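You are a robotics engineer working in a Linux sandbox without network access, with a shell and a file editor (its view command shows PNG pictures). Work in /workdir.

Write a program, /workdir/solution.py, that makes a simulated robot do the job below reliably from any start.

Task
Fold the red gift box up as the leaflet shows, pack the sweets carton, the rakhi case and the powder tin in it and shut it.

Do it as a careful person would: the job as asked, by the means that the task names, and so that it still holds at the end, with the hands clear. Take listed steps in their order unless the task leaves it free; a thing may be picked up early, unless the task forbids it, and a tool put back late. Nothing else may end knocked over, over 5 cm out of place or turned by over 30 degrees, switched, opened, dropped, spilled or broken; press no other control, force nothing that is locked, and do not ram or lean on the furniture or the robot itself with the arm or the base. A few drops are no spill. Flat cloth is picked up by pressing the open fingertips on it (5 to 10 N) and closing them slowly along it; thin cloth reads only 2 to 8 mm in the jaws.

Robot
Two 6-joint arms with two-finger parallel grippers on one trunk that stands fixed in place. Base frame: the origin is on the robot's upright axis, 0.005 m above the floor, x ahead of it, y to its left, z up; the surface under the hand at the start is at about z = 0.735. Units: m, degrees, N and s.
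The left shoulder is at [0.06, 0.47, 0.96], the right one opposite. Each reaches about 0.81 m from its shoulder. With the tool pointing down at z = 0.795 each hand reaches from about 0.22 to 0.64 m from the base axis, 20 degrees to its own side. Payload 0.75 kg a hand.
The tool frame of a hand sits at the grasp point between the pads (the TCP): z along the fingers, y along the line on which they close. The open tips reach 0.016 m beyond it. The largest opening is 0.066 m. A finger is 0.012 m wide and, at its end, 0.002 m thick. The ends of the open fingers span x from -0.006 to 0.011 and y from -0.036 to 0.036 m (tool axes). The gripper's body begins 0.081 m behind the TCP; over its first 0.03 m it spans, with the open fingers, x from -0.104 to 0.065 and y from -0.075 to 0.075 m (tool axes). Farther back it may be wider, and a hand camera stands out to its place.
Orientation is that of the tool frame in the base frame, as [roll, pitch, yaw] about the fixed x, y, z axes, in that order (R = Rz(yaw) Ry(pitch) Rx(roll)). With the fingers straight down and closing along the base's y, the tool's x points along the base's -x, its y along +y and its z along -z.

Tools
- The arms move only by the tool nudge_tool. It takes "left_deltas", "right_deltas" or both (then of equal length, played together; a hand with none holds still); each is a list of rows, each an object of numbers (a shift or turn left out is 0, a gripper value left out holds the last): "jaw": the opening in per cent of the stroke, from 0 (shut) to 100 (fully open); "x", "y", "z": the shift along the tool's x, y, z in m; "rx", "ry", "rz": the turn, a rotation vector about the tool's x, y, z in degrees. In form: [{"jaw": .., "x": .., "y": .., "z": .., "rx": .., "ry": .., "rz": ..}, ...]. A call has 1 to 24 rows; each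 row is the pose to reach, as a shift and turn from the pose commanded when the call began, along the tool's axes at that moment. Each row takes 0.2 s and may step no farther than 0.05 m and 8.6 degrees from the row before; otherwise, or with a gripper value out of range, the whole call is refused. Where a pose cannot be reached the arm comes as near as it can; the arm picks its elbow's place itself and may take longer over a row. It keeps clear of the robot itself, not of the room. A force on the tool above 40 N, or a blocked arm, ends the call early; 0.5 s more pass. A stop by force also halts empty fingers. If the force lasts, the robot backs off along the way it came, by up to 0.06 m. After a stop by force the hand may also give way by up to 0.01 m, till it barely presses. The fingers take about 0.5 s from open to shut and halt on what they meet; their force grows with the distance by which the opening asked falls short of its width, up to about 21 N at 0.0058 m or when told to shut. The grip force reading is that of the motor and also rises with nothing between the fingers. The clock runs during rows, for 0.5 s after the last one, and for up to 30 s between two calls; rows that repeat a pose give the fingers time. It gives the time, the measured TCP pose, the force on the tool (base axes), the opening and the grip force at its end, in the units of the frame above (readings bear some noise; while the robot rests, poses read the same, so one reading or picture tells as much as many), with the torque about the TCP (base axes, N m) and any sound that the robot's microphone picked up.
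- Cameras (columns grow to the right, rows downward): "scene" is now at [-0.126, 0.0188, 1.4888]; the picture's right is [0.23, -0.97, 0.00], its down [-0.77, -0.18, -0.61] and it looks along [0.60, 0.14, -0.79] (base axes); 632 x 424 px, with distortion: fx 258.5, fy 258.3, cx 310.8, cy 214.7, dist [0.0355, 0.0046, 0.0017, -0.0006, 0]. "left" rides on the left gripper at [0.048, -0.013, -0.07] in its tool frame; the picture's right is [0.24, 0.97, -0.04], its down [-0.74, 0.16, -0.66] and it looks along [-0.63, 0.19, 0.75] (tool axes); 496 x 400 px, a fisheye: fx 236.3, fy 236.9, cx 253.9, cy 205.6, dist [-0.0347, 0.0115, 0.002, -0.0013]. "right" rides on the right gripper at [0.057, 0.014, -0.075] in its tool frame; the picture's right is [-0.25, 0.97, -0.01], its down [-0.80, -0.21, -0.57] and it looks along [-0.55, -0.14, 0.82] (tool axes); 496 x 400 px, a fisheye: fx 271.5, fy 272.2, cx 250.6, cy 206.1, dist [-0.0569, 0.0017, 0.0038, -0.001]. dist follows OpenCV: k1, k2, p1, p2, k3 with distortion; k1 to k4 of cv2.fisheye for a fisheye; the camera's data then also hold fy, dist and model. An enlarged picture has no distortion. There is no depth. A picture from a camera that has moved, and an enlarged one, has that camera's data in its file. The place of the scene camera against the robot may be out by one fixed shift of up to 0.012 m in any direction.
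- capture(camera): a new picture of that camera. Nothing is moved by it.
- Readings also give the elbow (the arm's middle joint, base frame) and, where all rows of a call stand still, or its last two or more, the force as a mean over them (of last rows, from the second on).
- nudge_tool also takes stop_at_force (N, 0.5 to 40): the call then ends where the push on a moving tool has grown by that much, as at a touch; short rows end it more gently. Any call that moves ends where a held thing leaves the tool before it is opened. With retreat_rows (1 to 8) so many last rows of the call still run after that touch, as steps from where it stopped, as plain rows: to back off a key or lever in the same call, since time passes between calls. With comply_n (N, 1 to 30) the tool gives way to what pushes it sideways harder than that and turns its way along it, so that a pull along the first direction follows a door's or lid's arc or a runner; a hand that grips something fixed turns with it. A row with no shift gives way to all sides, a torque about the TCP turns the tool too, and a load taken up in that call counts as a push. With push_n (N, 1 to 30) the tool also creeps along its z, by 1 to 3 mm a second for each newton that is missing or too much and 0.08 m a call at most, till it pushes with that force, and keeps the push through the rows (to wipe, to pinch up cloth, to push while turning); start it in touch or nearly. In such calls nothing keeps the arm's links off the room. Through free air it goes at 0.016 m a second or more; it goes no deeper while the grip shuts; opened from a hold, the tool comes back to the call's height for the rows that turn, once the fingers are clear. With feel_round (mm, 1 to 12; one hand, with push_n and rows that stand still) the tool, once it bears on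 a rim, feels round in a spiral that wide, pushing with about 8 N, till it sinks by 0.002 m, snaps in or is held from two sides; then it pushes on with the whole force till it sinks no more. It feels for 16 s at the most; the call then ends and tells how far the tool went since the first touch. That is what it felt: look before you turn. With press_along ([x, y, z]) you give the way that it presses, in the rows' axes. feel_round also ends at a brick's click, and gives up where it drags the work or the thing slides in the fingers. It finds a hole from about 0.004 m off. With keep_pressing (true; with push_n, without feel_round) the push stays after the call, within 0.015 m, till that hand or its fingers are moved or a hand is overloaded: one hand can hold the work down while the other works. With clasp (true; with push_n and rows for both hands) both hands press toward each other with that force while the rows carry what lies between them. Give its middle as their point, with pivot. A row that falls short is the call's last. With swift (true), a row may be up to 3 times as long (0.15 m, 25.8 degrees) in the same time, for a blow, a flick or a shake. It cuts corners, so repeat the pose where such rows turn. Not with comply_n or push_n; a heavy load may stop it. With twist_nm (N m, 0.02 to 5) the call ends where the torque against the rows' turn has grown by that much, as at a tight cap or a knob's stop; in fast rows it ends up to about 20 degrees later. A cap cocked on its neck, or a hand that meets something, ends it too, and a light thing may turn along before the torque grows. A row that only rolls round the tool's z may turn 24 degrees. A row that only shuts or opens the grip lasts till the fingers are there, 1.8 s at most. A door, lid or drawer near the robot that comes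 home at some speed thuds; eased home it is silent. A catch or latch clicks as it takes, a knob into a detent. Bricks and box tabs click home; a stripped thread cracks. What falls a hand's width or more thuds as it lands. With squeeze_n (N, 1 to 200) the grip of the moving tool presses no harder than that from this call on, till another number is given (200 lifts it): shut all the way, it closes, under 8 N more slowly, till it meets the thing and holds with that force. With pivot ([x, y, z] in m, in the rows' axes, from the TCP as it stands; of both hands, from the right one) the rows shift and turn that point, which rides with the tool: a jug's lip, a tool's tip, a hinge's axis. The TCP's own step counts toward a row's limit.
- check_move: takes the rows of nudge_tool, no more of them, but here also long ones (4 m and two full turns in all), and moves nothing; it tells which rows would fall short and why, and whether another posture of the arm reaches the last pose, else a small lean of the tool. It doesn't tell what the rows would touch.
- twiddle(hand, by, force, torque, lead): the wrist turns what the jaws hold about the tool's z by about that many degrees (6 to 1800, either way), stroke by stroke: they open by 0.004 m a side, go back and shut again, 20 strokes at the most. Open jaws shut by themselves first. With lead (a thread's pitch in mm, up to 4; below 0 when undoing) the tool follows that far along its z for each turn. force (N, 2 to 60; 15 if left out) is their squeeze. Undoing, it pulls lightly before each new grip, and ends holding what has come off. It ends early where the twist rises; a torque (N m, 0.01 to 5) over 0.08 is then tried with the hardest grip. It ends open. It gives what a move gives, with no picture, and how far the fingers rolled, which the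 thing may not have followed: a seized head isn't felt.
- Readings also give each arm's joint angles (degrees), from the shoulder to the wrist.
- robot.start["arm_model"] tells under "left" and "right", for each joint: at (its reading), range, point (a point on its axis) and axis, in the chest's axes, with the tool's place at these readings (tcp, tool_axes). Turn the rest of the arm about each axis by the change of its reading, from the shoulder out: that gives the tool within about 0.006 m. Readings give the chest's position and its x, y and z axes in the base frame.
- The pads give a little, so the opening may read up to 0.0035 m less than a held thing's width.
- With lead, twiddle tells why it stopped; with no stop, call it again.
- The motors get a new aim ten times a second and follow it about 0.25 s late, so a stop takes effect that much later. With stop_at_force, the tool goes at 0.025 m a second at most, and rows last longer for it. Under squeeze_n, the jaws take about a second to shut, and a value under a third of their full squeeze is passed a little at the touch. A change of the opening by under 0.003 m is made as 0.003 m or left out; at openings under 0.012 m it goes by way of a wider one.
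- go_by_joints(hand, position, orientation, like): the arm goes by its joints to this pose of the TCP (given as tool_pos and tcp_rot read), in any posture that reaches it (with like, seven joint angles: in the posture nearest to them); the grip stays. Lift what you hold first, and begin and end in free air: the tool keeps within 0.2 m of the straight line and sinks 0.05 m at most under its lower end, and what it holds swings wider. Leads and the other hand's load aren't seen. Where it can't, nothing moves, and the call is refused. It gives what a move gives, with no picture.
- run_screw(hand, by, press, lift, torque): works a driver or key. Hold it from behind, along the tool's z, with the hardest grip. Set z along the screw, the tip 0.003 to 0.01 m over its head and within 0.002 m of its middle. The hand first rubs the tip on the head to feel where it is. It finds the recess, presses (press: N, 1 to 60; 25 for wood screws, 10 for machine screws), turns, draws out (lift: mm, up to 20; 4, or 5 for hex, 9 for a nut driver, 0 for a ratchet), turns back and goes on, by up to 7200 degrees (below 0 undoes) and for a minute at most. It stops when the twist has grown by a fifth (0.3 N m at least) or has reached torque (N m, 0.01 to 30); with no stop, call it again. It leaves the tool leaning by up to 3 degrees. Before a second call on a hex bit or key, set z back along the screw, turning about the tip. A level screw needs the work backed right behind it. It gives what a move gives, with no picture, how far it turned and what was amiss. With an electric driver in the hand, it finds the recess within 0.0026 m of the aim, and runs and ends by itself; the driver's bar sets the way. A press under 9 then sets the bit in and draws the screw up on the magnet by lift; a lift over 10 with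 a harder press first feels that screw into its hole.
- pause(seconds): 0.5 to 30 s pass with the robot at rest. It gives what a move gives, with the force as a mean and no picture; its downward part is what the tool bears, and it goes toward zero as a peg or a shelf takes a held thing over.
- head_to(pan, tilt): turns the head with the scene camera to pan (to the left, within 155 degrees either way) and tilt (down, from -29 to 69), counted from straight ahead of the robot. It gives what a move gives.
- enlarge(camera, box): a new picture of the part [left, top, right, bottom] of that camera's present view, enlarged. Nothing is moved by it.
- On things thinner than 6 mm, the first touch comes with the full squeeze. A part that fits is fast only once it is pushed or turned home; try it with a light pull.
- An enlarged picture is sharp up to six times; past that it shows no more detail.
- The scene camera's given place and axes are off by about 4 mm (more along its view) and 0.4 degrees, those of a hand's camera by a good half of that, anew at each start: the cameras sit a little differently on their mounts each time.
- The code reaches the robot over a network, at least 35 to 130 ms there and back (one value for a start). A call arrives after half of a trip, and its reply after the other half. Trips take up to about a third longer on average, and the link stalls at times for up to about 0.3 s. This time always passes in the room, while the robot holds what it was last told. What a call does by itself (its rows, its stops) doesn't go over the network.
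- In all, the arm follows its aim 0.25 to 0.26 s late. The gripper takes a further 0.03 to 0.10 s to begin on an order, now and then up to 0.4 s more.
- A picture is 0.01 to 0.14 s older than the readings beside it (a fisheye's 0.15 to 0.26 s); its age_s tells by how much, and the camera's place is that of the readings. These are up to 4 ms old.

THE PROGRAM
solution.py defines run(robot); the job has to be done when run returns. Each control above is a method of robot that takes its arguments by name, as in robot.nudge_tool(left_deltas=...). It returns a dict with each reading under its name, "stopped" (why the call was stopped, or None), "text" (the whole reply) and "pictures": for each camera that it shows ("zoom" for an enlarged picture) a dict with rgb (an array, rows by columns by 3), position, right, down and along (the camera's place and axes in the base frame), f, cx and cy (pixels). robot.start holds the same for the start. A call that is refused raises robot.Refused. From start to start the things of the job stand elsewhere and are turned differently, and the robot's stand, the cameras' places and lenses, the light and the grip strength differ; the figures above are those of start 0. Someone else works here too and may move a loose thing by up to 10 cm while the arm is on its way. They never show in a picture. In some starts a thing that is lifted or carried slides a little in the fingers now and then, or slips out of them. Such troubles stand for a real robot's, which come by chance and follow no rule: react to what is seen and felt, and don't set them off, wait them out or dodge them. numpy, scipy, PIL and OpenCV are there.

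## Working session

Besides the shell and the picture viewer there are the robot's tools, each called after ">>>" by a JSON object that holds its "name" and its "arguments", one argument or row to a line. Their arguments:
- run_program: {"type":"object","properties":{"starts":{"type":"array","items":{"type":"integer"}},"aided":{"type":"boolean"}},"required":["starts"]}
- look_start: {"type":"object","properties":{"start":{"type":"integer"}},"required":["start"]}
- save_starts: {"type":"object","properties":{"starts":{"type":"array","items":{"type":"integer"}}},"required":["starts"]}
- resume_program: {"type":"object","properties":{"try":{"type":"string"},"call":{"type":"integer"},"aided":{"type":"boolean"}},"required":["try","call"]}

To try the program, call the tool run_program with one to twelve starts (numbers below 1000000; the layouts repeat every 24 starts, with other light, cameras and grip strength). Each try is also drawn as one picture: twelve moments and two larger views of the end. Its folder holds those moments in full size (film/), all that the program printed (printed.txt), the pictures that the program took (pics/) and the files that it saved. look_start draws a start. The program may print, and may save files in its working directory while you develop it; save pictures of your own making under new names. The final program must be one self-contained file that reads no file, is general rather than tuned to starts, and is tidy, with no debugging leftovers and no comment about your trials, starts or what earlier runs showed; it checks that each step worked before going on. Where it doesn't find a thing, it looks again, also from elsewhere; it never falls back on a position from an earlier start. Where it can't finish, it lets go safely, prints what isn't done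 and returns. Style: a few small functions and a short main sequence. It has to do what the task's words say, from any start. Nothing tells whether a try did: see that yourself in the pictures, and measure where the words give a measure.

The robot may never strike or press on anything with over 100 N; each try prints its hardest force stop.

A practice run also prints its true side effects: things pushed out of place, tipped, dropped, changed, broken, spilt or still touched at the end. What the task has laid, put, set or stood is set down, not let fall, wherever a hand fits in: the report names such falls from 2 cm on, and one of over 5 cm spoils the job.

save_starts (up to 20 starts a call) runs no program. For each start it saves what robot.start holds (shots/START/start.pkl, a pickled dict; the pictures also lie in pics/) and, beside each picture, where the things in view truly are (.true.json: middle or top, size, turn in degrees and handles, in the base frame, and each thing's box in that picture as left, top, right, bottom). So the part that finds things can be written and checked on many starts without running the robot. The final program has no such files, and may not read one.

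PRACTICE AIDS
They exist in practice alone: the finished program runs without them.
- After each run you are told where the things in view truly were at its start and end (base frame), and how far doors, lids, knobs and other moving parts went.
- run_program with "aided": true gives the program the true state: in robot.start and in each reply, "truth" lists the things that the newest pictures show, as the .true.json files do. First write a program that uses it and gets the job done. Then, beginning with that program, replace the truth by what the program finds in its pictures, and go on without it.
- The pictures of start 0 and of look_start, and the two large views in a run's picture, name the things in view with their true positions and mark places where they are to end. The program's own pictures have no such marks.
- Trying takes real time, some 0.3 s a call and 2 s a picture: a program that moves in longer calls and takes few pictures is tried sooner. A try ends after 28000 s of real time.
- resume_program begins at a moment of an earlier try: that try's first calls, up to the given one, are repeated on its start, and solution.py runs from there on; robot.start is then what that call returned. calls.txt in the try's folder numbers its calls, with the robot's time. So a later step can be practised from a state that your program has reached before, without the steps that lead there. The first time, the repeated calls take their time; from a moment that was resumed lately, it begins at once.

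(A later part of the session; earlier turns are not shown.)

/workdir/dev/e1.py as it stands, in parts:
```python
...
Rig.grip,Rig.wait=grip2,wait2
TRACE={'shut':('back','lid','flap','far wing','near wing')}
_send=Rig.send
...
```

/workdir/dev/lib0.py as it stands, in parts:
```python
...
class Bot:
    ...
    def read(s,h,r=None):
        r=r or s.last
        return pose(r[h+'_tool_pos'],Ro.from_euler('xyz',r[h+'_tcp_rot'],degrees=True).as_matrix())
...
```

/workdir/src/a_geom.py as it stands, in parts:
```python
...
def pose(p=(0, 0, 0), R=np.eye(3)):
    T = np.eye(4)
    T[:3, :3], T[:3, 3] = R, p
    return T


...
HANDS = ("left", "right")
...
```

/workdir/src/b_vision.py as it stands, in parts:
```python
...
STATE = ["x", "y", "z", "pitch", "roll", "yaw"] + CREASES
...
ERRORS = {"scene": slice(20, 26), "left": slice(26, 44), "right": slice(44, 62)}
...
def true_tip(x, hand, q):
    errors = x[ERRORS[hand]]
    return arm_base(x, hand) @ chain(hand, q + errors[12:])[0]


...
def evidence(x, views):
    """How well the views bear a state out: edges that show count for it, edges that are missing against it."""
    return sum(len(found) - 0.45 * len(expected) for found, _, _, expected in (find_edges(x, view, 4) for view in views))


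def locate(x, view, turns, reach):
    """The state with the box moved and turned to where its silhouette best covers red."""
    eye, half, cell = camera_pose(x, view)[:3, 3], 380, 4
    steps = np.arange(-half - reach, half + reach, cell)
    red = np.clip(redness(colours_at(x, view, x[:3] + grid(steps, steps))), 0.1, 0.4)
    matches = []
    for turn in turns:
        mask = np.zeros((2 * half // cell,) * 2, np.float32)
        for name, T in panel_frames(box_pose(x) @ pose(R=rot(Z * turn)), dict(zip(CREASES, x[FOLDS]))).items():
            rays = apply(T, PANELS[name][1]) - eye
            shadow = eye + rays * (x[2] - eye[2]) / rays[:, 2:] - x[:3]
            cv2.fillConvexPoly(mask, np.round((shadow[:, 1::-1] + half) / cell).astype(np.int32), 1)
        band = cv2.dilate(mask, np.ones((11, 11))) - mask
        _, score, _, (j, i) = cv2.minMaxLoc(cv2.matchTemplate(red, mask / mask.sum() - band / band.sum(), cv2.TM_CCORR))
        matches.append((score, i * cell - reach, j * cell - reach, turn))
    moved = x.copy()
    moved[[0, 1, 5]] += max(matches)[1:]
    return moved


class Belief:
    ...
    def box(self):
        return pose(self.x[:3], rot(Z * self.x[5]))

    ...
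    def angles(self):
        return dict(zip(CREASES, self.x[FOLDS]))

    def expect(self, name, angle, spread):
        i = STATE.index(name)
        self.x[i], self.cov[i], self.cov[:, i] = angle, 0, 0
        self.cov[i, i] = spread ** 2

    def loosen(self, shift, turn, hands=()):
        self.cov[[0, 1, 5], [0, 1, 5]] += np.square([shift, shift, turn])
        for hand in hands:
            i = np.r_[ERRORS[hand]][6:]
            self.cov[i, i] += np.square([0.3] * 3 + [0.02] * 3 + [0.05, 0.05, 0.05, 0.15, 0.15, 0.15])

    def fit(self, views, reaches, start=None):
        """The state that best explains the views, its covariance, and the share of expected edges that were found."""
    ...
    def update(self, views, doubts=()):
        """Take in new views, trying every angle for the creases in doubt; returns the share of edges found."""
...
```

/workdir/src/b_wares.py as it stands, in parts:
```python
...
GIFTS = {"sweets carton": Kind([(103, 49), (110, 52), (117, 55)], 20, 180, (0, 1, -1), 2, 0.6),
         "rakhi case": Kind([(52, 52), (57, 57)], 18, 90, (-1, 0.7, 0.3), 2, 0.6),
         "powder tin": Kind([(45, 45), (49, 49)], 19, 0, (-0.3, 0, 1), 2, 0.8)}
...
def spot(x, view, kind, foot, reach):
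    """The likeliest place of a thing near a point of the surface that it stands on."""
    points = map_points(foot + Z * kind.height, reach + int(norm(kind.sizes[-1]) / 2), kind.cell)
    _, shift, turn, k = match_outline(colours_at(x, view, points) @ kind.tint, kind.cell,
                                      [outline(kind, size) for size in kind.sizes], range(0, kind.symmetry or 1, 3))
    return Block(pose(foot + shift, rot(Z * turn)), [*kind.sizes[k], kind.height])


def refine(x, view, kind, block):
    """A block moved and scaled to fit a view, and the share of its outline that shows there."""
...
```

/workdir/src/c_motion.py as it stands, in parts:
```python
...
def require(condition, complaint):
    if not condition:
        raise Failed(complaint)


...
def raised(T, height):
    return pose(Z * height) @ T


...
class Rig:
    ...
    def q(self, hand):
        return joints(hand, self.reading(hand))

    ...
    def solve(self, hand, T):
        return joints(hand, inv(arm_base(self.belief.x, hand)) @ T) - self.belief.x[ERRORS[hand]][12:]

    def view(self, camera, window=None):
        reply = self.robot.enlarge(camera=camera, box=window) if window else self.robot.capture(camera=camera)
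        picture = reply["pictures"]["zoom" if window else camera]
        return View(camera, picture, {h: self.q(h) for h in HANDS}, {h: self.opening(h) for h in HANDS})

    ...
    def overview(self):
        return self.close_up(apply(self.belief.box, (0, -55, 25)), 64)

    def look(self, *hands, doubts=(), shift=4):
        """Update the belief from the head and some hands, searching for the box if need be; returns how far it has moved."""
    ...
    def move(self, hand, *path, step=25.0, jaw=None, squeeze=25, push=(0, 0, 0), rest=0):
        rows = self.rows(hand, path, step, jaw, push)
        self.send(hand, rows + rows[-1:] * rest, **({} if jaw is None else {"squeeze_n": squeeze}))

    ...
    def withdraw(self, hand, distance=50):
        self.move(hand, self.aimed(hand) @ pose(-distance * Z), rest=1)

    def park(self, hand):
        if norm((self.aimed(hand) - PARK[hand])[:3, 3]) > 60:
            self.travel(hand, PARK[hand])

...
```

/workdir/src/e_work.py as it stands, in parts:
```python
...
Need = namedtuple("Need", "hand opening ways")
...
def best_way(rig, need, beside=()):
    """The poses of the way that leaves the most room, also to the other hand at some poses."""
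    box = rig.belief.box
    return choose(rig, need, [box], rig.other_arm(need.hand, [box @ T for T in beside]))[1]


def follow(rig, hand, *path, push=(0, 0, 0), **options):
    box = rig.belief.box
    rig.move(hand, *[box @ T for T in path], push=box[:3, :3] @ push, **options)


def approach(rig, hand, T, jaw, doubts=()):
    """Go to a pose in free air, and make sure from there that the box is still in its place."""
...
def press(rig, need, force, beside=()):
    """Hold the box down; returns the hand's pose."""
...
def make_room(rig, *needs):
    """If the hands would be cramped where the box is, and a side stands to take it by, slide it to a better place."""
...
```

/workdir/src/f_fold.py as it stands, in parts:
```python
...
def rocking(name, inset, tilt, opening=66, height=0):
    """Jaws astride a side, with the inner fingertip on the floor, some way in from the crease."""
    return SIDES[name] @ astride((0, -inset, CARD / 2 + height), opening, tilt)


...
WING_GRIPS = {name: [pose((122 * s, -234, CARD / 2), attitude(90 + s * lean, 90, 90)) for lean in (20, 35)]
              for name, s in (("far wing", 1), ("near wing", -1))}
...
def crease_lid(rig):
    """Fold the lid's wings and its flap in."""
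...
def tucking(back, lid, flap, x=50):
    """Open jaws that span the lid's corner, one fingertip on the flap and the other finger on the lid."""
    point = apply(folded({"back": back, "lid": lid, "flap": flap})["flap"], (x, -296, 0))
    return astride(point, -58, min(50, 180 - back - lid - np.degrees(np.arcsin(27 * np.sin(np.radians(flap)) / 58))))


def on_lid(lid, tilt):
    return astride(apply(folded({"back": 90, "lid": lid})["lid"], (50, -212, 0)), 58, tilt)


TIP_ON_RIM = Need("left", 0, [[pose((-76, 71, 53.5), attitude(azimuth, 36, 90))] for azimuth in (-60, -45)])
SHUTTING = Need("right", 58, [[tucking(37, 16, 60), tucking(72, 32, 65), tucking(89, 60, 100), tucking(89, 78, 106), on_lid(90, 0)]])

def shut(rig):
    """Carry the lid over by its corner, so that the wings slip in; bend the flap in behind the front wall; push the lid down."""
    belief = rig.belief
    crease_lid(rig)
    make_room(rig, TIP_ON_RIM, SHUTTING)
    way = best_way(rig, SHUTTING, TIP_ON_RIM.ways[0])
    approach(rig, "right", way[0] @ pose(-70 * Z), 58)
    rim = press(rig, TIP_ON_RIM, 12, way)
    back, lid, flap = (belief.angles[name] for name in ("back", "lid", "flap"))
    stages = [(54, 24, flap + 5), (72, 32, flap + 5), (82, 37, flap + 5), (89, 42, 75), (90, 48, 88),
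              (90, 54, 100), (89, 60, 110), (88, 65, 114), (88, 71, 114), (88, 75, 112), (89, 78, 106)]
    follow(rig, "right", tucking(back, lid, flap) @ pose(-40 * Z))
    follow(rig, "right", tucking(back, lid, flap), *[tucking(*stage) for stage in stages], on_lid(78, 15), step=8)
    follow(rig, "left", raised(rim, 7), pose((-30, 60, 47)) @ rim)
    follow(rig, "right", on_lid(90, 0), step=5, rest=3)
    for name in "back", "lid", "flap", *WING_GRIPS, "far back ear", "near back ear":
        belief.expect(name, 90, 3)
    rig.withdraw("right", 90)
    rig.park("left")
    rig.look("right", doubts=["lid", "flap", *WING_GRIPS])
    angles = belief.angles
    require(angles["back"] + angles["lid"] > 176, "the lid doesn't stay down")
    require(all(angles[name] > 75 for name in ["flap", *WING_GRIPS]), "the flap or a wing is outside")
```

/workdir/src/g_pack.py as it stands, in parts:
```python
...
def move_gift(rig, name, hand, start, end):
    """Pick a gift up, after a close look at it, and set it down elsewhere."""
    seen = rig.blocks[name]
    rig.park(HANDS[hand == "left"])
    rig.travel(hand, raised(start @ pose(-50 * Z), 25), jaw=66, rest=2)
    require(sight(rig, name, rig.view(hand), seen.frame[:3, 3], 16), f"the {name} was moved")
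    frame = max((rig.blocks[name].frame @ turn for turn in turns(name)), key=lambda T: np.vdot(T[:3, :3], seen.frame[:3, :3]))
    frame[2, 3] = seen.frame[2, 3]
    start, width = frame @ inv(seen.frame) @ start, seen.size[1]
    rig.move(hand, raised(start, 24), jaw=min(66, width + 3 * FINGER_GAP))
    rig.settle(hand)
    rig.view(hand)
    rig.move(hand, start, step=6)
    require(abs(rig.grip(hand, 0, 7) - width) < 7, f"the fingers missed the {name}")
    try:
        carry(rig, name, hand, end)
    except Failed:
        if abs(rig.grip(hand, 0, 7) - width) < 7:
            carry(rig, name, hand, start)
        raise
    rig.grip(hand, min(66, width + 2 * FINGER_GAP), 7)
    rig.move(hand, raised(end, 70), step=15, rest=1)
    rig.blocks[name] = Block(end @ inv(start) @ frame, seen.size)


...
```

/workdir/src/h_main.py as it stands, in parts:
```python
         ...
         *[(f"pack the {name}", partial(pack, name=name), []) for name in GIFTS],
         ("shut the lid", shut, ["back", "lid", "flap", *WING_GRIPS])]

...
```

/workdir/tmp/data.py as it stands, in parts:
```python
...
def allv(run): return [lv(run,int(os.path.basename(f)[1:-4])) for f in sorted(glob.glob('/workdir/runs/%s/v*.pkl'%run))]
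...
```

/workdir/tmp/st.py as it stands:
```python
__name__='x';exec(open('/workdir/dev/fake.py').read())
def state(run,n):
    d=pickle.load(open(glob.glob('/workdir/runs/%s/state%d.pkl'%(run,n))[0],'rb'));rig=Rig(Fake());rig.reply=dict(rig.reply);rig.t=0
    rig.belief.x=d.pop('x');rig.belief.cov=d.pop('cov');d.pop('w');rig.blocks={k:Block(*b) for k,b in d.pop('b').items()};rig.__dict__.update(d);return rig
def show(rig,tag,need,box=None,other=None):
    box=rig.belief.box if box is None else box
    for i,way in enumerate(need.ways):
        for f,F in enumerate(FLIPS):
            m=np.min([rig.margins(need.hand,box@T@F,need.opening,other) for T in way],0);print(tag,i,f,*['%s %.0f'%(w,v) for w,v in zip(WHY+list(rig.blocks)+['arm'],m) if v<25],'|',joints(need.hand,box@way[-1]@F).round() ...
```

```bash
cd /workdir && ./lg 059 | head -20; cat > tmp/lm.py <<'E'
exec(open('/workdir/tmp/st.py').read())
V=[v for v in allv('059*') if v.camera in HANDS][:5]
ims=[]
for v in V:
    T=true_tip(v.x,v.camera,v.q[v.camera]);t=v.truth.get('powder tin') or [t for n,t in v.truth.items() if 'tin' in n][0]
    c=1000*np.array(t['centre']);foot=c-[0,0,9.5]
    b=spot(v.x,v,GIFTS['powder tin'],foot,16);b,s=refine(v.x,v,GIFTS['powder tin'],b)
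    print(v.n,v.camera,T[:3,3],c,b.frame[:3,3],b.size,s);ims.append(bgr(v))
cv2.imwrite('/workdir/tmp/o.png',cv2.resize(np.hstack(ims[:4]),None,fx=.7,fy=.7))
E
python3 tmp/lm.py
```

```text
 look 565 0.72 [ 430.5 -184. -7.8] (434, -182, 736, -7, 0) front 90/89.5 rim 90/95.0 inner 90/84.2 back 34/36.3 lid 15/11.2 flap 63/? fs 92/89.7 ffe 90/? fbe 85/86.4 fwing 85/? ns 89/89.7 nfe 90/89.6 nbe 85/86.4 nwing 88/86.0
 grip move_gift l 0 [ 33.2 272. 11.2] [ 27.1 316. 11.2] w44.4 F5.8 [-6 6 3]
 look 590 0.7 [ 430.6 -184.2 -7.7] (434, -182, 736, -7, 0) 
 grip move_gift r 0 [-195.8 198.9 1.3] [-160.4 172. 1.3] w44.4 F5.9 [3 6 4]
 look 608 0.67 [ 430.6 -184. -7.8] (434, -182, 736, -7, 0) rim 90/95.0 inner 89/84.2
== saved 609 next step 10 t=1047
 look 613 0.69 [ 430.6 -184.3 -7.7] (434, -182, 736, -7, 0) rim 90/95.0
 look 617 0.74 [ 430. -184.2 -7.6] (434, -182, 736, -7, 0) rim 90/95.0 inner 89/84.2
 look 633 0.57 [ 436.4 -189.3 -3.4] (440, -187, 736, -3, 0) rim 90/96.6 inner 89/82.6 back 87/82.1 lid 45/54.2 flap 60/49.3 fbe 90/89.2 fwing 90/87.2 nbe 90/? nwing 36/87.2
MISHAP the lid doesnt stay down [shut, require]
== saved 633 mishap t=1094
 634 end {front 90, rim 97, inner 83, back 82, lid 54, flap 49, fs 90, fbe 89, fwing 87, nfe 90, nwing 87} (440, -187, 736, -3, 0)
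571 left [499.3 102.5 823.2] [504. 103. 753.] [499.6 102.7 743.5] [47.5 47.5 19. ] 0.9666666666666667
576 left [501.  102.9 775.7] [504. 103. 753.] [499.  100.9 743.5] [45.4 45.4 19. ] 1.0
593 right [279.1  23.6 816.3] [284.  26. 744.] [280.4  26.  734.5] [49.3 49.3 19. ] 1.0
595 right [279.8  25.8 764.7] [284.  26. 744.] [280.2  23.2 734.5] [44.1 44.1 19. ] 0.9666666666666667
608 right [ 429.5 -185.1  836.3] [ 473. -162.  746.] [ 467.2 -162.2  736.5] [50.7 50.7 19. ] 1.0
```

View /workdir/tmp/o.png

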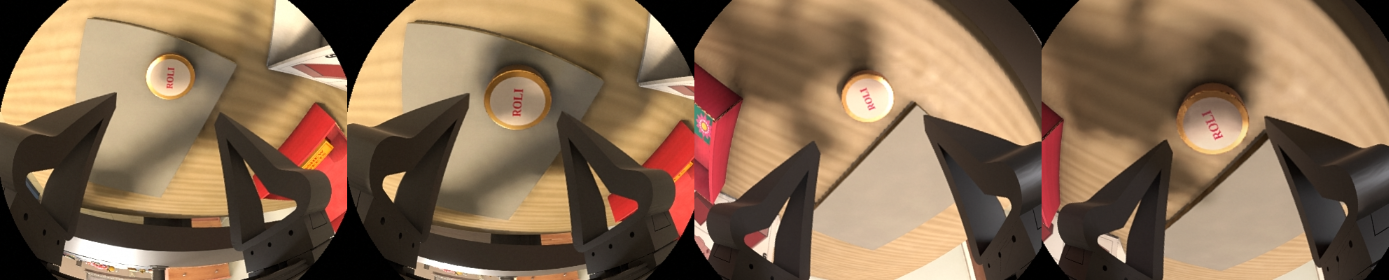

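```bash
cd /workdir && python3 - <<'E'
import re
def sub(f,a,b):
    s=open(f).read();assert s.count(a)==1,(f,a,s.count(a));open(f,'w').write(s.replace(a,b))
sub('src/b_vision.py','''def locate(x, view, turns, reach):''','''def likeliest(x, name, angles, views):
    """The state with a crease at that one of some angles which the views bear out best, and the evidence that this gains."""
    i = STATE.index(name)
    best = max((np.r_[x[:i], angle, x[i + 1:]] for angle in angles), key=lambda state: evidence(state, views))
    return best, evidence(best, views) - evidence(x, views)


def locate(x, view, turns, reach):''')
sub('src/b_vision.py','''            i = STATE.index(name)
            best = max((np.r_[x[:i], angle, x[i + 1:]] for angle in [x[i], *range(-3, 130, 3)]), key=lambda y: evidence(y, views))
            if abs(best[i] - x[i]) > 4 and evidence(best, views) > evidence(x, views) + 3:
''','''            i, (best, gain) = STATE.index(name), likeliest(x, name, range(-3, 130, 3), views)
            if abs(best[i] - x[i]) > 4 and gain > 3:
''')
sub('src/g_pack.py','''    rig.view(hand)
    rig.move(hand, start, step=6)''','''    now, share = refine(rig.belief.x, rig.view(hand), GIFTS[name], rig.blocks[name])
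    require(share > 0.4 and norm((now.frame - frame)[:2, 3]) < 7, f"the {name} was moved")
    rig.move(hand, start, step=6)''')
s=open('src/f_fold.py').read()
s=s[:s.index('def shut(rig):')]+'''TUCKED = ["flap", *WING_GRIPS]


def tuck(rig):
    """Carry the lid over by its corner, so that the wings slip in; bend the flap in behind the front wall; push the lid down."""
    belief = rig.belief
    make_room(rig, TIP_ON_RIM, SHUTTING)
    way = best_way(rig, SHUTTING, TIP_ON_RIM.ways[0])
    corner = tucking(*[belief.angles[name] for name in ("back", "lid", "flap")]) @ inv(SHUTTING.ways[0][0]) @ way[0]
    approach(rig, "right", corner @ pose(-70 * Z), 58)
    rim = press(rig, TIP_ON_RIM, 12, way)
    back, lid, flap = (belief.angles[name] for name in ("back", "lid", "flap"))
    stages = [(54, 24, flap + 5), (72, 32, flap + 5), (82, 37, flap + 5), (89, 42, 75), (90, 48, 88),
              (90, 54, 100), (89, 60, 110), (88, 65, 114), (88, 71, 114), (87, 76, 113), (89, 78, 106)]
    path = [tucking(*stage) for stage in [(back, lid, flap), *stages] if sum(stage[:2]) >= back + lid]
    follow(rig, "right", path[0] @ pose(-40 * Z))
    for name, angle in ("back", 82), ("lid", 54), ("far back ear", 90), ("near back ear", 90):
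        belief.expect(name, angle, 3)
    follow(rig, "right", *path, on_lid(78, 15), step=8)
    follow(rig, "left", raised(rim, 7), pose((-30, 60, 47)) @ rim)
    follow(rig, "right", on_lid(90, 0), step=5, rest=3)
    rig.withdraw("right", 90)
    rig.park("left")


def is_shut(rig):
    """Whether the lid is down, and neither its flap nor a wing shows outside the box."""
    belief, views = rig.belief, [rig.overview(), rig.view("right")]
    closed = belief.x.copy()
    closed[[STATE.index(name) for name in ("back", "lid", *TUCKED)]] = 88, 92, 90, 90, 90
    for name in "back", "lid":
        belief.expect(name, belief.angles[name], 30)
    closed = belief.fit(views, (10, 5, 3), closed)[0]
    return closed[STATE.index("back")] + closed[STATE.index("lid")] > 176


def shut(rig):
    pass
'''
open('tmp/f_fold_draft.py','w').write(s)
E
```

```text
(no output)
```

```bash
cd /workdir && cat > tmp/fin2.py <<'E'
exec(open('/workdir/tmp/st.py').read())
for run,st,ns in(('059*',617,(632,633)),('061*',617,(645,646))):
  V=[lv(run,n) for n in ns]
  for views in (V,V[:1]):
    for init,sp,doubts in (((88,92,90),6,['lid','flap']),((88,92,90),10,['lid','flap','back','lid']),((85,92,90),5,['lid','flap','lid']),((82,54,55),10,['lid','flap'])):
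        rig=state(run,st);b=rig.belief
        for n,a in zip(('back','lid','flap'),init): b.expect(n,a,sp)
        for n in [*WING_GRIPS,'far back ear','near back ear']: b.expect(n,89,2)
        b.loosen(4,2);t=time.time()
        s=b.update(views,doubts);print(run,len(views),init,doubts,round(s,2),b.x[[0,1,5]],[round(b.angles[n]) for n in('back','lid','flap',*WING_GRIPS)],round(time.time()-t,1))
E
OMP_NUM_THREADS=1 python3 tmp/fin2.py
```

```text
059* 2 (88, 92, 90) ['lid', 'flap'] 0.66 [ 436.4 -189.2   -3.4] [81, 54, 55, 89, 89] 1.2
059* 2 (88, 92, 90) ['lid', 'flap', 'back', 'lid'] 0.67 [ 436.4 -189.2   -3.4] [81, 54, 55, 89, 89] 2.2
059* 2 (85, 92, 90) ['lid', 'flap', 'lid'] 0.67 [ 436.4 -189.2   -3.4] [81, 54, 55, 89, 89] 1.7
059* 2 (82, 54, 55) ['lid', 'flap'] 0.65 [ 436.4 -189.2   -3.4] [81, 54, 55, 89, 89] 1.1
059* 1 (88, 92, 90) ['lid', 'flap'] 0.67 [ 436.4 -189.3   -3.3] [87, 45, 60, 89, 89] 0.7
059* 1 (88, 92, 90) ['lid', 'flap', 'back', 'lid'] 0.67 [ 436.4 -189.3   -3.3] [87, 45, 60, 89, 89] 1.1
059* 1 (85, 92, 90) ['lid', 'flap', 'lid'] 0.68 [ 436.4 -189.2   -3.3] [87, 45, 60, 89, 89] 0.9
059* 1 (82, 54, 55) ['lid', 'flap'] 0.67 [ 436.4 -189.4   -3.2] [81, 53, 55, 89, 89] 0.6
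061* 2 (88, 92, 90) ['lid', 'flap'] 0.66 [ 430.6 -183.7   -7.6] [87, 92, 90, 89, 89] 1.1
061* 2 (88, 92, 90) ['lid', 'flap', 'back', 'lid'] 0.67 [ 430.6 -183.5   -7.7] [87, 92, 90, 89, 89] 2.0
061* 2 (85, 92, 90) ['lid', 'flap', 'lid'] 0.67 [ 430.6 -183.5   -7.6] [87, 92, 81, 89, 89] 1.6
061* 2 (82, 54, 55) ['lid', 'flap'] 0.62 [ 430.5 -183.8   -7.6] [86, 108, 56, 89, 89] 1.1
061* 1 (88, 92, 90) ['lid', 'flap'] 0.64 [ 430.5 -184.2   -7.4] [87, 92, 78, 89, 89] 0.6
061* 1 (88, 92, 90) ['lid', 'flap', 'back', 'lid'] 0.64 [ 430.5 -184.1   -7.4] [87, 92, 77, 89, 89] 1.1
061* 1 (85, 92, 90) ['lid', 'flap', 'lid'] 0.64 [ 430.5 -184.1   -7.4] [87, 92, 77, 89, 89] 0.8
061* 1 (82, 54, 55) ['lid', 'flap'] 0.69 [ 430.5 -183.9   -7.4] [86, 96, 81, 89, 89] 0.6
```

```bash
cd /workdir && python3 - <<'E'
s=open('src/f_fold.py').read()
s=s[:s.index('def shut(rig):')]+'''def tuck(rig):
    """Carry the lid over by its corner, so that the wings slip in; bend the flap in behind the front wall; push the lid down."""
    def now():
        return [rig.belief.angles[name] for name in ("back", "lid", "flap")]

    make_room(rig, TIP_ON_RIM, SHUTTING)
    way = best_way(rig, SHUTTING._replace(ways=[[tucking(*now()), *SHUTTING.ways[0]]]), TIP_ON_RIM.ways[0])
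    approach(rig, "right", way[0] @ pose(-70 * Z), 58)
    rim = press(rig, TIP_ON_RIM, 12, way)
    back, lid, flap = now()
    stages = [(back, lid, flap), (54, 24, flap + 5), (72, 32, flap + 5), (82, 37, flap + 5), (89, 42, 75), (90, 48, 88),
              (90, 54, 100), (89, 60, 110), (88, 65, 114), (88, 71, 114), (87, 76, 113), (89, 78, 106)]
    path = [tucking(*stage) for stage in stages if sum(stage[:2]) >= back + lid]
    follow(rig, "right", path[0] @ pose(-40 * Z))
    for name in "back", "lid", "flap", *WING_GRIPS, "far back ear", "near back ear":
        rig.belief.expect(name, 89, 6 if name in ("back", "lid", "flap") else 2)
    follow(rig, "right", *path, on_lid(78, 15), step=8)
    follow(rig, "left", raised(rim, 7), pose((-30, 60, 47)) @ rim)
    follow(rig, "right", on_lid(90, 0), step=5, rest=3)
    rig.withdraw("right", 90)
    rig.park("left")


def shut(rig):
    """Shut the lid, and see that it stays down with nothing sticking out."""
    belief = rig.belief
    if belief.angles["lid"] < 30:
        crease_lid(rig)
    if belief.angles["back"] + belief.angles["lid"] <= LID_DOWN:
        tuck(rig)
    rig.look("right", doubts=["lid", "flap"])
    require(belief.angles["back"] + belief.angles["lid"] > LID_DOWN, "the lid doesn't stay down")
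    views = [rig.overview(), rig.view("right")]
    for name in "flap", *WING_GRIPS:
        require(likeliest(belief.x, name, range(0, 56, 3), views)[1] < 30, f"the {name} is outside the box")

'''
s=s.replace('''TIP_ON_RIM = Need(''','''LID_DOWN = 176.5
TIP_ON_RIM = Need(''')
open('src/f_fold.py','w').write(s)
s=open('src/h_main.py').read()
s=s.replace('''("shut the lid", shut, ["back", "lid", "flap", *WING_GRIPS])''','''("shut the lid", shut, ["lid", "back", "lid", "flap"])''')
open('src/h_main.py','w').write(s)
s=open('dev/e1.py').read()
s=s.replace("TRACE={'shut':('back','lid','flap','far wing','near wing')}","TRACE={'lock_front':('front','rim','inner','far side','near side','far front ear','near front ear')}")
open('dev/e1.py','w').write(s)
E
./rs -
```

```text
(no output)
```

>>> {"name": "run_program", "arguments": {
  "starts": [2,8],
  "aided": true
}}

```text
start 2: the program ran to its end; ended at 540 s after 308 calls; force stops 0; side effects: gift front is still touched; gift inner is still touched; picture: runs/062_start2/film.png
truly, at the start (base frame, m): red gift box middle [0.39, -0.144, 0.749], turned 159.0 degrees; sweets carton middle [0.426, 0.279, 0.768], turned 176.0 degrees; red gift box inside top [0.39, -0.146, 0.75], turned 159.0 degrees; rakhi case middle [0.433, 0.182, 0.766], turned 115.0 degrees; powder tin middle [0.46, 0.099, 0.766], turned 164.0 degrees; red gift box right side middle [0.281, -0.103, 0.749], turned to -0.0 degrees (shut 90.0, open 0.0); small project board middle [0.445, 0.197, 0.753], turned 24.0 degrees; red gift box right front ear middle [0.317, -0.008, 0.749], turned to -0.0 degrees (shut 90.0, open 0.0); red gift box front wall middle [0.426, -0.05, 0.749], turned to -0.0 degrees (shut 90.0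, open 0.0); red gift box wall top middle [0.436, -0.024, 0.749], turned to -0.0 degrees (shut 90.0, open 0.0); red gift box inner wall middle [0.446, 0.002, 0.749], turned to -0.0 degrees (shut 90.0, open 0.0); red gift box right back ear middle [0.246, -0.196, 0.749], turned to 0.0 degrees (shut 90.0, open 0.0); red gift box back wall middle [0.354, -0.238, 0.749], turned to -0.0 degrees (shut 90.0, open 0.0); red gift box left side middle [0.5, -0.186, 0.749], turned to -0.0 degrees (shut 90.0, open 0.0); red gift box left front ear middle [0.536, -0.091, 0.749], turned to -0.0 degrees (shut 90.0, open 0.0); red gift box left back ear middle [0.464, -0.279, 0.749], turned to 0.0 degrees (shut 90.0, open 0.0)
truly, at the end (base frame, m): red gift box middle [0.384, -0.211, 0.749], turned 170.0 degrees; sweets carton middle [0.426, 0.279, 0.768], turned 176.0 degrees; red gift box inside top [0.384, -0.212, 0.75], turned 170.0 degrees; rakhi case middle [0.433, 0.182, 0.766], turned 115.0 degrees; powder tin middle [0.46, 0.099, 0.766], turned 164.0 degrees; red gift box left front ear middle [0.458, -0.15, 0.776], turned to 89.7 degrees (shut 90.0, open 0.0); red gift box inner wall middle [0.395, -0.145, 0.779], turned to 123.1 degrees (shut 90.0, open 0.0); red gift box front wall middle [0.397, -0.137, 0.775], turned to 90.1 degrees (shut 90.0, open 0.0); red gift box wall top middle [0.397, -0.139, 0.803], turned to 46.1 degrees (shut 90.0, open 0.0); red gift box left side middle [0.475, -0.226, 0.775], turned to 88.0 degrees (shut 90.0, open 0.0); red gift box right front ear middle [0.335, -0.129, 0.776], turned to 89.7 degrees (shut 90.0, open 0.0); red gift box right side middle [0.294, -0.195, 0.775], turned to 88.0 degrees (shut 90.0, open 0.0); red gift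 box left back ear middle [0.459, -0.325, 0.775], turned to -1.2 degrees (shut 90.0, open 0.0); red gift box back wall middle [0.367, -0.31, 0.749], turned to -0.1 degrees (shut 90.0, open 0.0); gift box leaflet middle [0.679, -0.224, 0.881], turned -99.0 degrees; red gift box right back ear middle [0.276, -0.294, 0.775], turned to -1.5 degrees (shut 90.0, open 0.0)
truly, parts that move: red gift box right side turns from 90 (shut) to 0 (open) degrees: -0 at the start, -0 to 145.1 on the way, 88 at the end; red gift box right front ear turns from 90 (shut) to 0 (open) degrees: -0 at the start, -15.1 to 143.4 on the way, 89.7 at the end; red gift box front wall turns from 90 (shut) to 0 (open) degrees: -0 at the start, -3.3 to 91.4 on the way, 90.1 at the end; red gift box wall top turns from 90 (shut) to 0 (open) degrees: -0 at the start, -4.4 to 46.1 on the way, 46.1 at the end; red gift box inner wall turns from 90 (shut) to 0 (open) degrees: -0 at the start, -0 to 123.1 on the way, 123.1 at the end; red gift box right back ear turns from 90 (shut) to 0 (open) degrees: 0 at the start, -15.1 to 0 on the way, -1.5 at the end; red gift box back wall turns from 90 (shut) to 0 (open) degrees: -0 at the start, -0.5 to 4.2 on the way, -0.1 at the end; red gift box left side turns from 90 (shut) to 0 (open) degrees: -0 at the start, -0 to 141.1 on the way, 88 at the end

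start 8: the program ran to its end; ended at 156 s after 98 calls; force stops 0; side effects: none; picture: runs/062_start8/film.png
truly, at the start (base frame, m): red gift box middle [0.395, -0.198, 0.748], turned 165.0 degrees; sweets carton middle [0.522, 0.153, 0.766], turned 173.0 degrees; red gift box inside top [0.394, -0.199, 0.749], turned 165.0 degrees; rakhi case middle [0.484, 0.073, 0.766], turned 62.0 degrees; powder tin middle [0.455, 0.012, 0.767], turned 75.0 degrees; red gift box front wall middle [0.42, -0.1, 0.748], turned to -0.0 degrees (shut 90.0, open 0.0); red gift box right side middle [0.281, -0.169, 0.748], turned to -0.0 degrees (shut 90.0, open 0.0); small project board middle [0.491, 0.072, 0.753], turned -25.0 degrees; red gift box back wall middle [0.369, -0.295, 0.748], turned to 0.0 degrees (shut 90.0, open 0.0); red gift box wall top middle [0.427, -0.073, 0.748], turned to -0.0 degrees (shut 90.0, open 0.0); red gift box right front ear middle [0.307, -0.07, 0.748], turned to -0.0 degrees (shut 90.0, open 0.0); red gift box inner wall middle [0.434, -0.046, 0.748], turned to -0.0 degrees (shut 90.0, open 0.0); red gift box left side middle [0.508, -0.227, 0.748], turned to 0.0 degrees (shut 90.0, open 0.0); red gift box right back ear middle [0.257, -0.265, 0.748], turned to 0.0 degrees (shut 90.0, open 0.0); red gift box left front ear middle [0.533, -0.129, 0.748], turned to -0.0 degrees (shut 90.0, open 0.0); red gift box left back ear middle [0.483, -0.324, 0.748], turned to 0.0 degrees (shut 90.0, open 0.0)
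truly, at the end (base frame, m): red gift box middle [0.318, -0.167, 0.748], turned 149.0 degrees; sweets carton middle [0.512, 0.148, 0.766], turned 165.0 degrees; red gift box inside top [0.317, -0.168, 0.749], turned 149.0 degrees; rakhi case middle [0.464, 0.073, 0.766], turned 54.0 degrees; powder tin middle [0.427, 0.017, 0.767], turned 67.0 degrees; red gift box left side middle [0.411, -0.222, 0.768], turned to 49.9 degrees (shut 90.0, open 0.0); red gift box left front ear middle [0.462, -0.134, 0.768], turned to -0.0 degrees (shut 90.0, open 0.0); red gift box left back ear middle [0.36, -0.307, 0.768], turned to 0.0 degrees (shut 90.0, open 0.0); red gift box front wall middle [0.369, -0.08, 0.748], turned to -0.2 degrees (shut 90.0, open 0.0); red gift box wall top middle [0.384, -0.056, 0.748], turned to -0.0 degrees (shut 90.0, open 0.0); red gift box back wall middle [0.267, -0.253, 0.748], turned to 0.0 degrees (shut 90.0, open 0.0); red gift box inner wall middle [0.398, -0.031, 0.748], turned to -0.0 degrees (shut 90.0, open 0.0); red gift box left lid wing middle [0.308, -0.395, 0.748], turned to 0.0 degrees (shut 90.0, open 0.0); gift box leaflet middle [0.71, -0.301, 0.88], turned -118.0 degrees; red gift box lid middle [0.217, -0.337, 0.748], turned to 0.0 degrees (shut 90.0, open 0.0); red gift box right side middle [0.217, -0.107, 0.748], turned to 0.0 degrees (shut 90.0, open 0.0)
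truly, parts that move: red gift box front wall turns from 90 (shut) to 0 (open) degrees: -0 at the start, -0.2 to -0 on the way, -0.2 at the end; red gift box right side turns from 90 (shut) to 0 (open) degrees: -0 at the start, -0 to -0 on the way, 0 at the end; red gift box back wall turns from 90 (shut) to 0 (open) degrees: 0 at the start, 0 to 0.1 on the way, 0 at the end; red gift box wall top turns from 90 (shut) to 0 (open) degrees: -0 at the start, -0 to -0 on the way, -0 at the end; red gift box right front ear turns from 90 (shut) to 0 (open) degrees: -0 at the start, -0 to -0 on the way, 0 at the end; red gift box inner wall turns from 90 (shut) to 0 (open) degrees: -0 at the start, -0 to -0 on the way, -0 at the end; red gift box left side turns from 90 (shut) to 0 (open) degrees: 0 at the start, 0 to 89.1 on the way, 49.9 at the end; red gift box right back ear turns from 90 (shut) to 0 (open) degrees: 0 at the start, 0 to 0 on the way, 0 at the end
```

```bash
cd /workdir && ./lg 062_start2; echo; ./lg 062_start8
```

```text
== saved 32 next step 1 t=45
 look 35 0.94 [ 388.5 -143.7 -21. ] (390, -144, 749, -21, 0) 
 wait [86.4 0.7 2.9] [129.4 0.4 34.9] w53.6 F5.4 [ 2 -1 24]
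 44 peak {fs 42} (390, -145, 749, -21, 0)
 look 50 0.92 [ 384.9 -145.9 -21.2] (387, -146, 749, -21, 0) fs 20/19.9
 wait [89.4 0. 2.9] [122.9 -0.2 33.8] w45.6 F5.7 [ 2 1 24]
 58 peak {fs 68} (387, -147, 749, -21, 0)
 look 64 0.69 [ 382.6 -147.4 -21.5] (384, -148, 749, -21, 0) fs 37/36.6
 wait [87.5 -0.5 2.9] [111.6 -0.2 25.2] w32.8 F0.1 [ 0 0 23]
 70 peak {fs 92} (385, -148, 749, -21, 0)
 look 76 0.72 [ 381.4 -148.2 -21.6] (383, -149, 749, -21, 0) fs 52/51.8
 wait [67.6 -0. 2.9] [78.2 0.1 12. ] w14.0 F0.1 [ 3 1 20]
 84 peak {fs 141} (383, -149, 749, -21, 0)
 look 90 0.79 [ 377. -149.7 -21.7] (379, -150, 749, -22, 0) fs 82/80.7
 slide [ 397.4 -165.7] -17
 look 94 0.87 [ 377. -149.9 -21.7] (379, -150, 749, -22, 0) 
 grip slide r 0 [94. -0.7 23.7] [93.2 -0.7 23.8] w0.8 F28.2 [-7 -4 3]
 look 101 0.75 [ 397.7 -165.1 -17.3] (399, -166, 749, -17, 0) 
 look 105 0.94 [ 397.6 -165.1 -17.3] (399, -166, 749, -17, 0) 
 wait [-124.7 0.7 29.8] [-87.2 1. 2.5] w46.4 F0.1 [-5 -4 18]
 114 peak {ns 0} (397, -165, 749, -17, 0)
 look 120 0.94 [ 395.5 -164.9 -17. ] (397, -165, 749, -17, 0) 
 wait [-124.2 -0.3 29.7] [-87.1 -0.4 2.6] w46.0 F0.0 [-6 -6 17]
 126 peak {ns 0} (395, -164, 749, -17, 0)
 look 132 0.94 [ 393.4 -164.1 -16.6] (395, -165, 749, -16, 0) 
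 wait [-130.3 1.1 34.8] [-86.1 1.2 2.4] w54.8 F4.8 [-9 -8 24]
 141 peak {ns 43} (394, -164, 749, -16, 0)
 look 147 0.87 [ 391.9 -163.9 -16.5] (394, -164, 749, -16, 0) ns 24/20.2
 wait [-121.6 0.7 33.2] [-88.2 0.7 2.2] w45.6 F6.7 [-9 -8 24]
 156 peak {ns 69} (393, -164, 749, -16, 0)
 look 162 0.78 [ 391. -164.6 -16.2] (393, -165, 749, -16, 0) ns 38/37.3
 wait [-112.7 -0.5 23.8] [-89.4 -0.5 2.4] w31.6 F0.0 [-4 -5 19]
 171 peak {ns 92} (392, -165, 749, -16, 0)
 look 177 0.77 [ 389.4 -164.9 -15.9] (391, -165, 749, -16, 0) ns 52/51.3
 wait [-75.2 0.7 12.3] [-63.6 0.5 2.5] w15.2 F2.9 [-5 -6 23]
 186 peak {ns 145} (391, -165, 749, -16, 0)
 look 192 0.84 [ 388.6 -165.6 -15.8] (390, -166, 749, -16, 0) ns 83/85.3
== saved 192 next step 2 t=312
 slide [ 379.2 -211.7] -11
 look 196 0.86 [ 388.9 -165.7 -15.7] (390, -166, 749, -16, 0) 
 grip slide r 0 [94.6 -0.1 24.4] [93.8 -0.1 24.5] w0.8 F28.2 [5 3 3]
 look 203 0.76 [ 380.3 -210.5 -11.6] (382, -211, 749, -11, 0) 
== saved 223 next step 3 t=376
 look 227 0.88 [ 380.7 -212.6 -11.7] (382, -211, 749, -11, 0) 
 look 235 0.75 [ 380.9 -213.5 -11.8] (382, -212, 749, -12, 0) 
 grip bend r 0 [ 96.7 120.4 32. ] [ 95.9 120.4 32.1] w0.8 F28.1 [-12 -6 2]
 wait [62.7 36. 32.2] [63.4 35.6 32.2] w0.8 F27.8 [14 11 -4]
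 241 peak {fs 90, ffe 142} (383, -212, 749, -11, 0)
 look 246 0.88 [ 382. -213.5 -11.4] (383, -212, 749, -11, 0) ffe 86/84.0
 look 250 0.74 [ 381.8 -213.4 -11.4] (383, -212, 749, -11, 0) 
 grip bend r 0 [-94.5 118.7 31.1] [-93.7 118.7 31.2] w0.8 F28.6 [-3 -5 2]
 wait [-62.3 36.1 31.6] [-63. 35.6 31.6] w0.8 F28.1 [-5 -8 2]
 256 peak {ns 90, nfe 143} (383, -212, 749, -11, 0)
 look 261 0.66 [ 382.1 -213.5 -11.5] (383, -212, 750, -11, 0) nfe 87/84.7
== saved 263 next step 4 t=459
 look 266 0.68 [ 381. -210.7 -11.2] (383, -209, 749, -11, 0) 
 grip take_inner_wall r 0 [-94.8 -21. 24.1] [-94. -21. 24.2] w0.8 F28.3 [1 2 3]
 grip take_inner_wall l 0 [-28. 155.9 77. ] [-27.6 155.2 77.9] w1.2 F15.0 [-6 5 4]
 look 277 0.81 [ 385.7 -209.4 -10.7] (387, -207, 750, -10, 0) rim 2/14.7 inner 45/27.8
 look 280 0.78 [ 385.7 -209.3 -10.7] (387, -207, 749, -10, 0) front 3/5.0 rim 2/14.7 inner 45/28.2
 wait [-35. -39.5 1.7] [ -35.5 -105.5 1.5] w66.0 F0.0 [ 4 3 23]
 286 peak {front 66, rim -4, inner 2} (387, -207, 750, -10, 0)
 look 291 0.81 [ 385.3 -208.4 -10.3] (387, -207, 749, -10, 0) front 35/35.7 inner 18/15.4
 look 294 0.8 [ 385.3 -208.4 -10.3] (387, -207, 749, -10, 0) 
 . l [-61.7 75.6 37.8] [-56. 48.4 61.9] w36.8 F2.7 [ 1 -1 10]
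 297 {front 91, rim 13, inner 66, fs 81, ffe 97, ns 83, nfe 99} (387, -207, 749, -10, 0)
 . r [59.8 77.2 90.8] [59.5 43.2 90.9] w34.0 F0.2 [-10 -8 0]
 299 {front 91, rim 11, inner 80, fs 82, ffe 94, ns 83, nfe 95} (386, -209, 749, -10, 0)
 . r [63.2 85.5 44.9] [63.3 50.7 44.2] w34.8 F2.7 [-6 -3 26]
 302 {front 90, rim 15, inner 107, fs 84, ffe 90, ns 84, nfe 90} (388, -208, 749, -10, 0)
 . l [-61.9 128.9 78.5] [-55.9 101.4 102.2] w36.8 F0.1 [ 8 -13 -5]
 304 {front 90, rim 26, inner 111, fs 85, ffe 90, ns 85, nfe 90} (388, -208, 749, -10, 0)
 grip lock_front r 13 [63.8 73.3 28.6] [63.8 55.7 28.4] w17.6 F17.7 [2 0 8]
 306 {front 90, rim 36, inner 120} (386, -209, 749, -10, 0)
 !! 307 stopped in row 3 (right hand) the held thing left the tool; the commanded pose is now the measured one
MISHAP stopped in row 3 (right hand) the held thing left the tool; the commanded pose is now the measured one [lock_front, follow, move, send2, send]
== saved 307 mishap t=539
 308 end {front 90, rim 46, inner 123, back 0, fs 88, ffe 90, fbe -1, ns 88, nfe 90, nbe -2} (384, -211, 749, -10, 0)

== saved 32 next step 1 t=45
 look 35 0.83 [ 391.7 -196.5 -14.3] (395, -198, 748, -15, 0) 
 wait [89.4 -3.2 3. ] [132.3 -3.4 34.3] w53.1 F4.8 [ 4 2 15]
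 44 peak {fs 41} (396, -199, 748, -14, 0)
 !! 45 right hand out of reach, approached as fas the arm can row 1 (row 1 the arm cant take that pose from this posture; short by 0.0 m and 3.0 degrees)
MISHAP the right arm fell short [rock_s, grip2, grip, send2, send]
== saved 45 mishap t=74
 look 56 0.11 0.78 [ 378.8 -191.5 -17.8] (382, -193, 748, -18, 0) fs 19/19.3
 wait [91.1 -1.2 3.1] [123.5 -1.4 33.6] w44.5 F6.2 [ 0 -1 26]
 65 peak {fs 65} (381, -193, 748, -18, 0)
 !! 66 right hand out of reach, approached as fas the arm can row 1 (row 1 the arm cant take that pose from this posture; short by 0.0 m and 4.0 degrees)
MISHAP the right arm fell short [rock_s, grip2, grip, send2, send]
== saved 66 mishap t=107
 look 76 0.01 0.64 [ 350.7 -183.9 -22.2] (354, -185, 748, -22, 0) fs 36/35.4
 wait [89.4 0.1 2.9] [113.8 0.2 25.7] w33.4 F0.1 [ 0 0 22]
 86 peak {fs 89} (354, -185, 748, -23, 0)
 !! 87 right hand out of reach, approached as fas the arm can row 1 (row 1 the arm cant take that pose from this posture; short by 0.0 m and 3.0 degrees)
MISHAP the right arm fell short [rock_s, grip2, grip, send2, send]
== saved 87 mishap t=141
 look 97 0.0 0.03 [ 338.7 -155.9 -13.2] (318, -167, 748, -31, 0) fs 30/49.9
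MISHAP the box doesnt look as it should [raise_ss, approach, look2, look, require]
== saved 97 mishap t=154
 98 end {front 0, rim 0, inner 0, back 0, lid 0, fs 50, ffe 0, fbe 0, fwing 0, ns 0} (318, -167, 748, -31, 0)
```

```bash
cd /workdir && sed -n 36,52p runs/062_start8/calls.txt | cut -c1-400; cat > tmp/q.py <<'E'
exec(open('/workdir/tmp/st.py').read())
for n in (44,65,86):
    v=lv('062_start8',n);print(n,v.q['right'],v.x[ERRORS['right']][12:])
rig=state('062_start8',35)
for t in range(0,45,5): print(t,rig.solve('right',rig.belief.box@rocking('far side',7,t)))
E
python3 tmp/q.py
```

```text
36 57.5 s nudge_tool
37 58.5 s nudge_tool
38 59.3 s nudge_tool
39 60.4 s nudge_tool
40 61.2 s nudge_tool
41 62.6 s nudge_tool
42 67.9 s nudge_tool
43 72.5 s pause
44 72.6 s enlarge
45 74.2 s nudge_tool
46 75.0 s go_by_joints
47 76.4 s nudge_tool
48 77.6 s nudge_tool
49 81.3 s nudge_tool
50 82.3 s nudge_tool
51 83.2 s go_by_joints
52 87.4 s nudge_tool
44 [ 41.3  36.2 103.1 -61.   33.8  18.8] [-0.   0.2 -0.2  0.6  0.5 -3.4]
65 [ 46.   36.8 107.1 -74.1  39.2  38.1] [-0.   0.2 -0.2  0.7  0.5 -3.3]
86 [ 50.7  36.2 109.6 -70.1  43.6  42.6] [-0.   0.2 -0.2  0.6  0.4 -3.3]
0 [ 28.6  45.4  77.8  -0.8  56.5 136.3]
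5 [ 30.1  42.9  82.4  -5.2  50.9 140.5]
10 [ 31.7  40.7  86.6 -10.7  45.7 145.9]
15 [ 33.3  38.9  90.6 -17.5  41.2 152.8]
20 [ 35.1  37.5  94.2 -25.8  37.3 161.4]
25 [ 36.9  36.4  97.5 -35.8  34.6 171.7]
30 [  38.8   35.8  100.6  -47.    33.2 -176.5]
35 [  40.7   35.5  103.2  -58.7   33.2 -164.1]
40 [  42.6   35.7  105.5  -69.7   34.8 -152.2]
```

View /workdir/runs/062_start8/film.png

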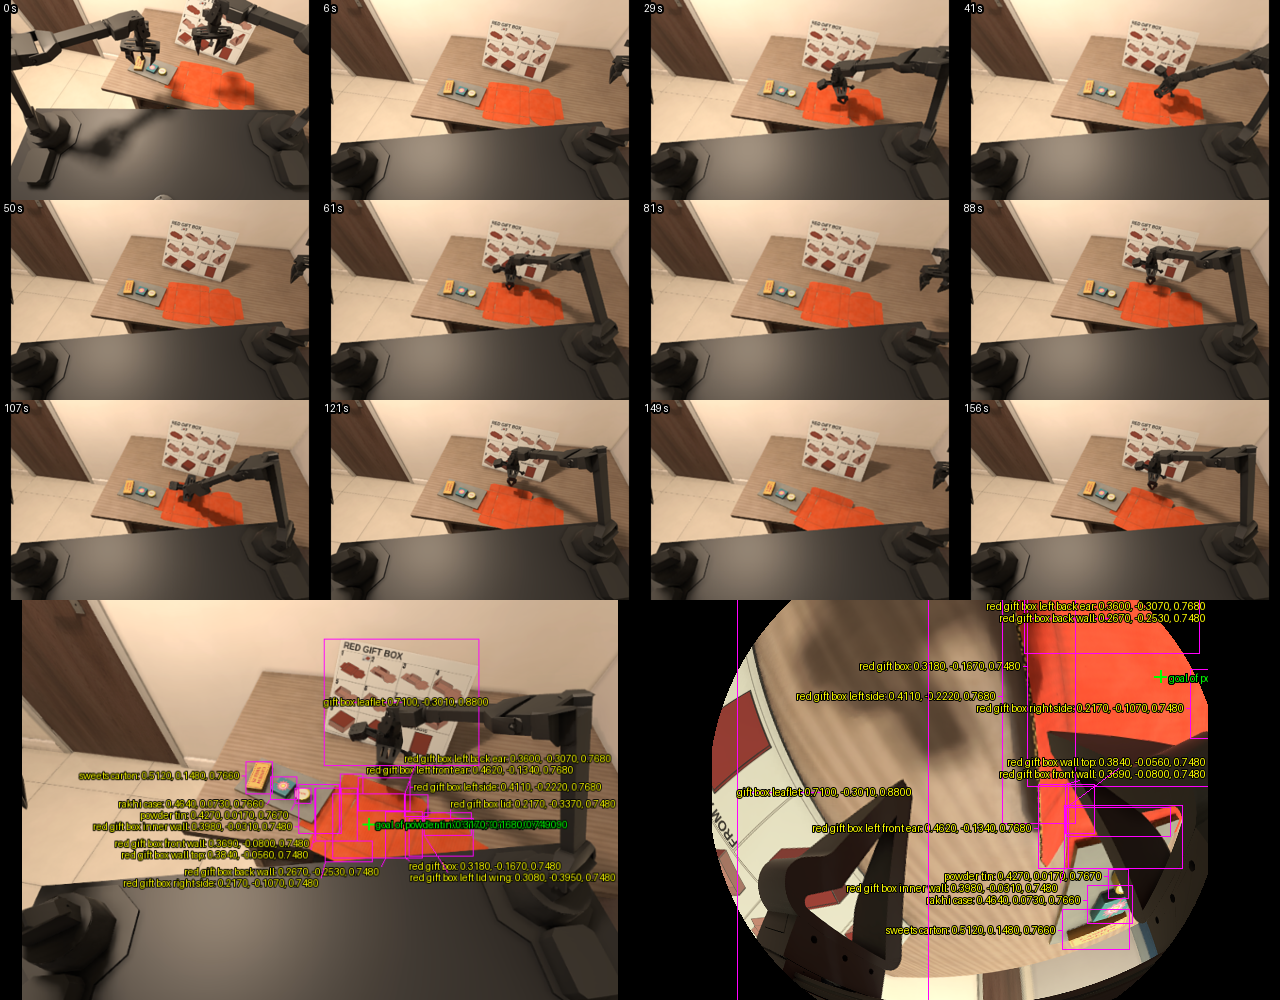

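```bash
cd /workdir && cat > solution.py <<'E'
def run(robot):
    def show(tag,r):
        print(tag,[l for l in r['text'].split('\n') if not l.startswith(('left','chest','head','time','right_elbow','right_moment'))])
    print(robot.start['text'][:300])
    show('check',robot.check_move(right_deltas=[{'x':0}]))
    show('still',robot.nudge_tool(right_deltas=[{'x':0}]*2))
    show('tiny',robot.nudge_tool(right_deltas=[{'x':0.0002}]*2))
    show('open',robot.nudge_tool(right_deltas=[{'jaw':87}]*3,squeeze_n=9))
    show('still',robot.nudge_tool(right_deltas=[{'x':0}]*2))
E
```

```text
(no output)
```

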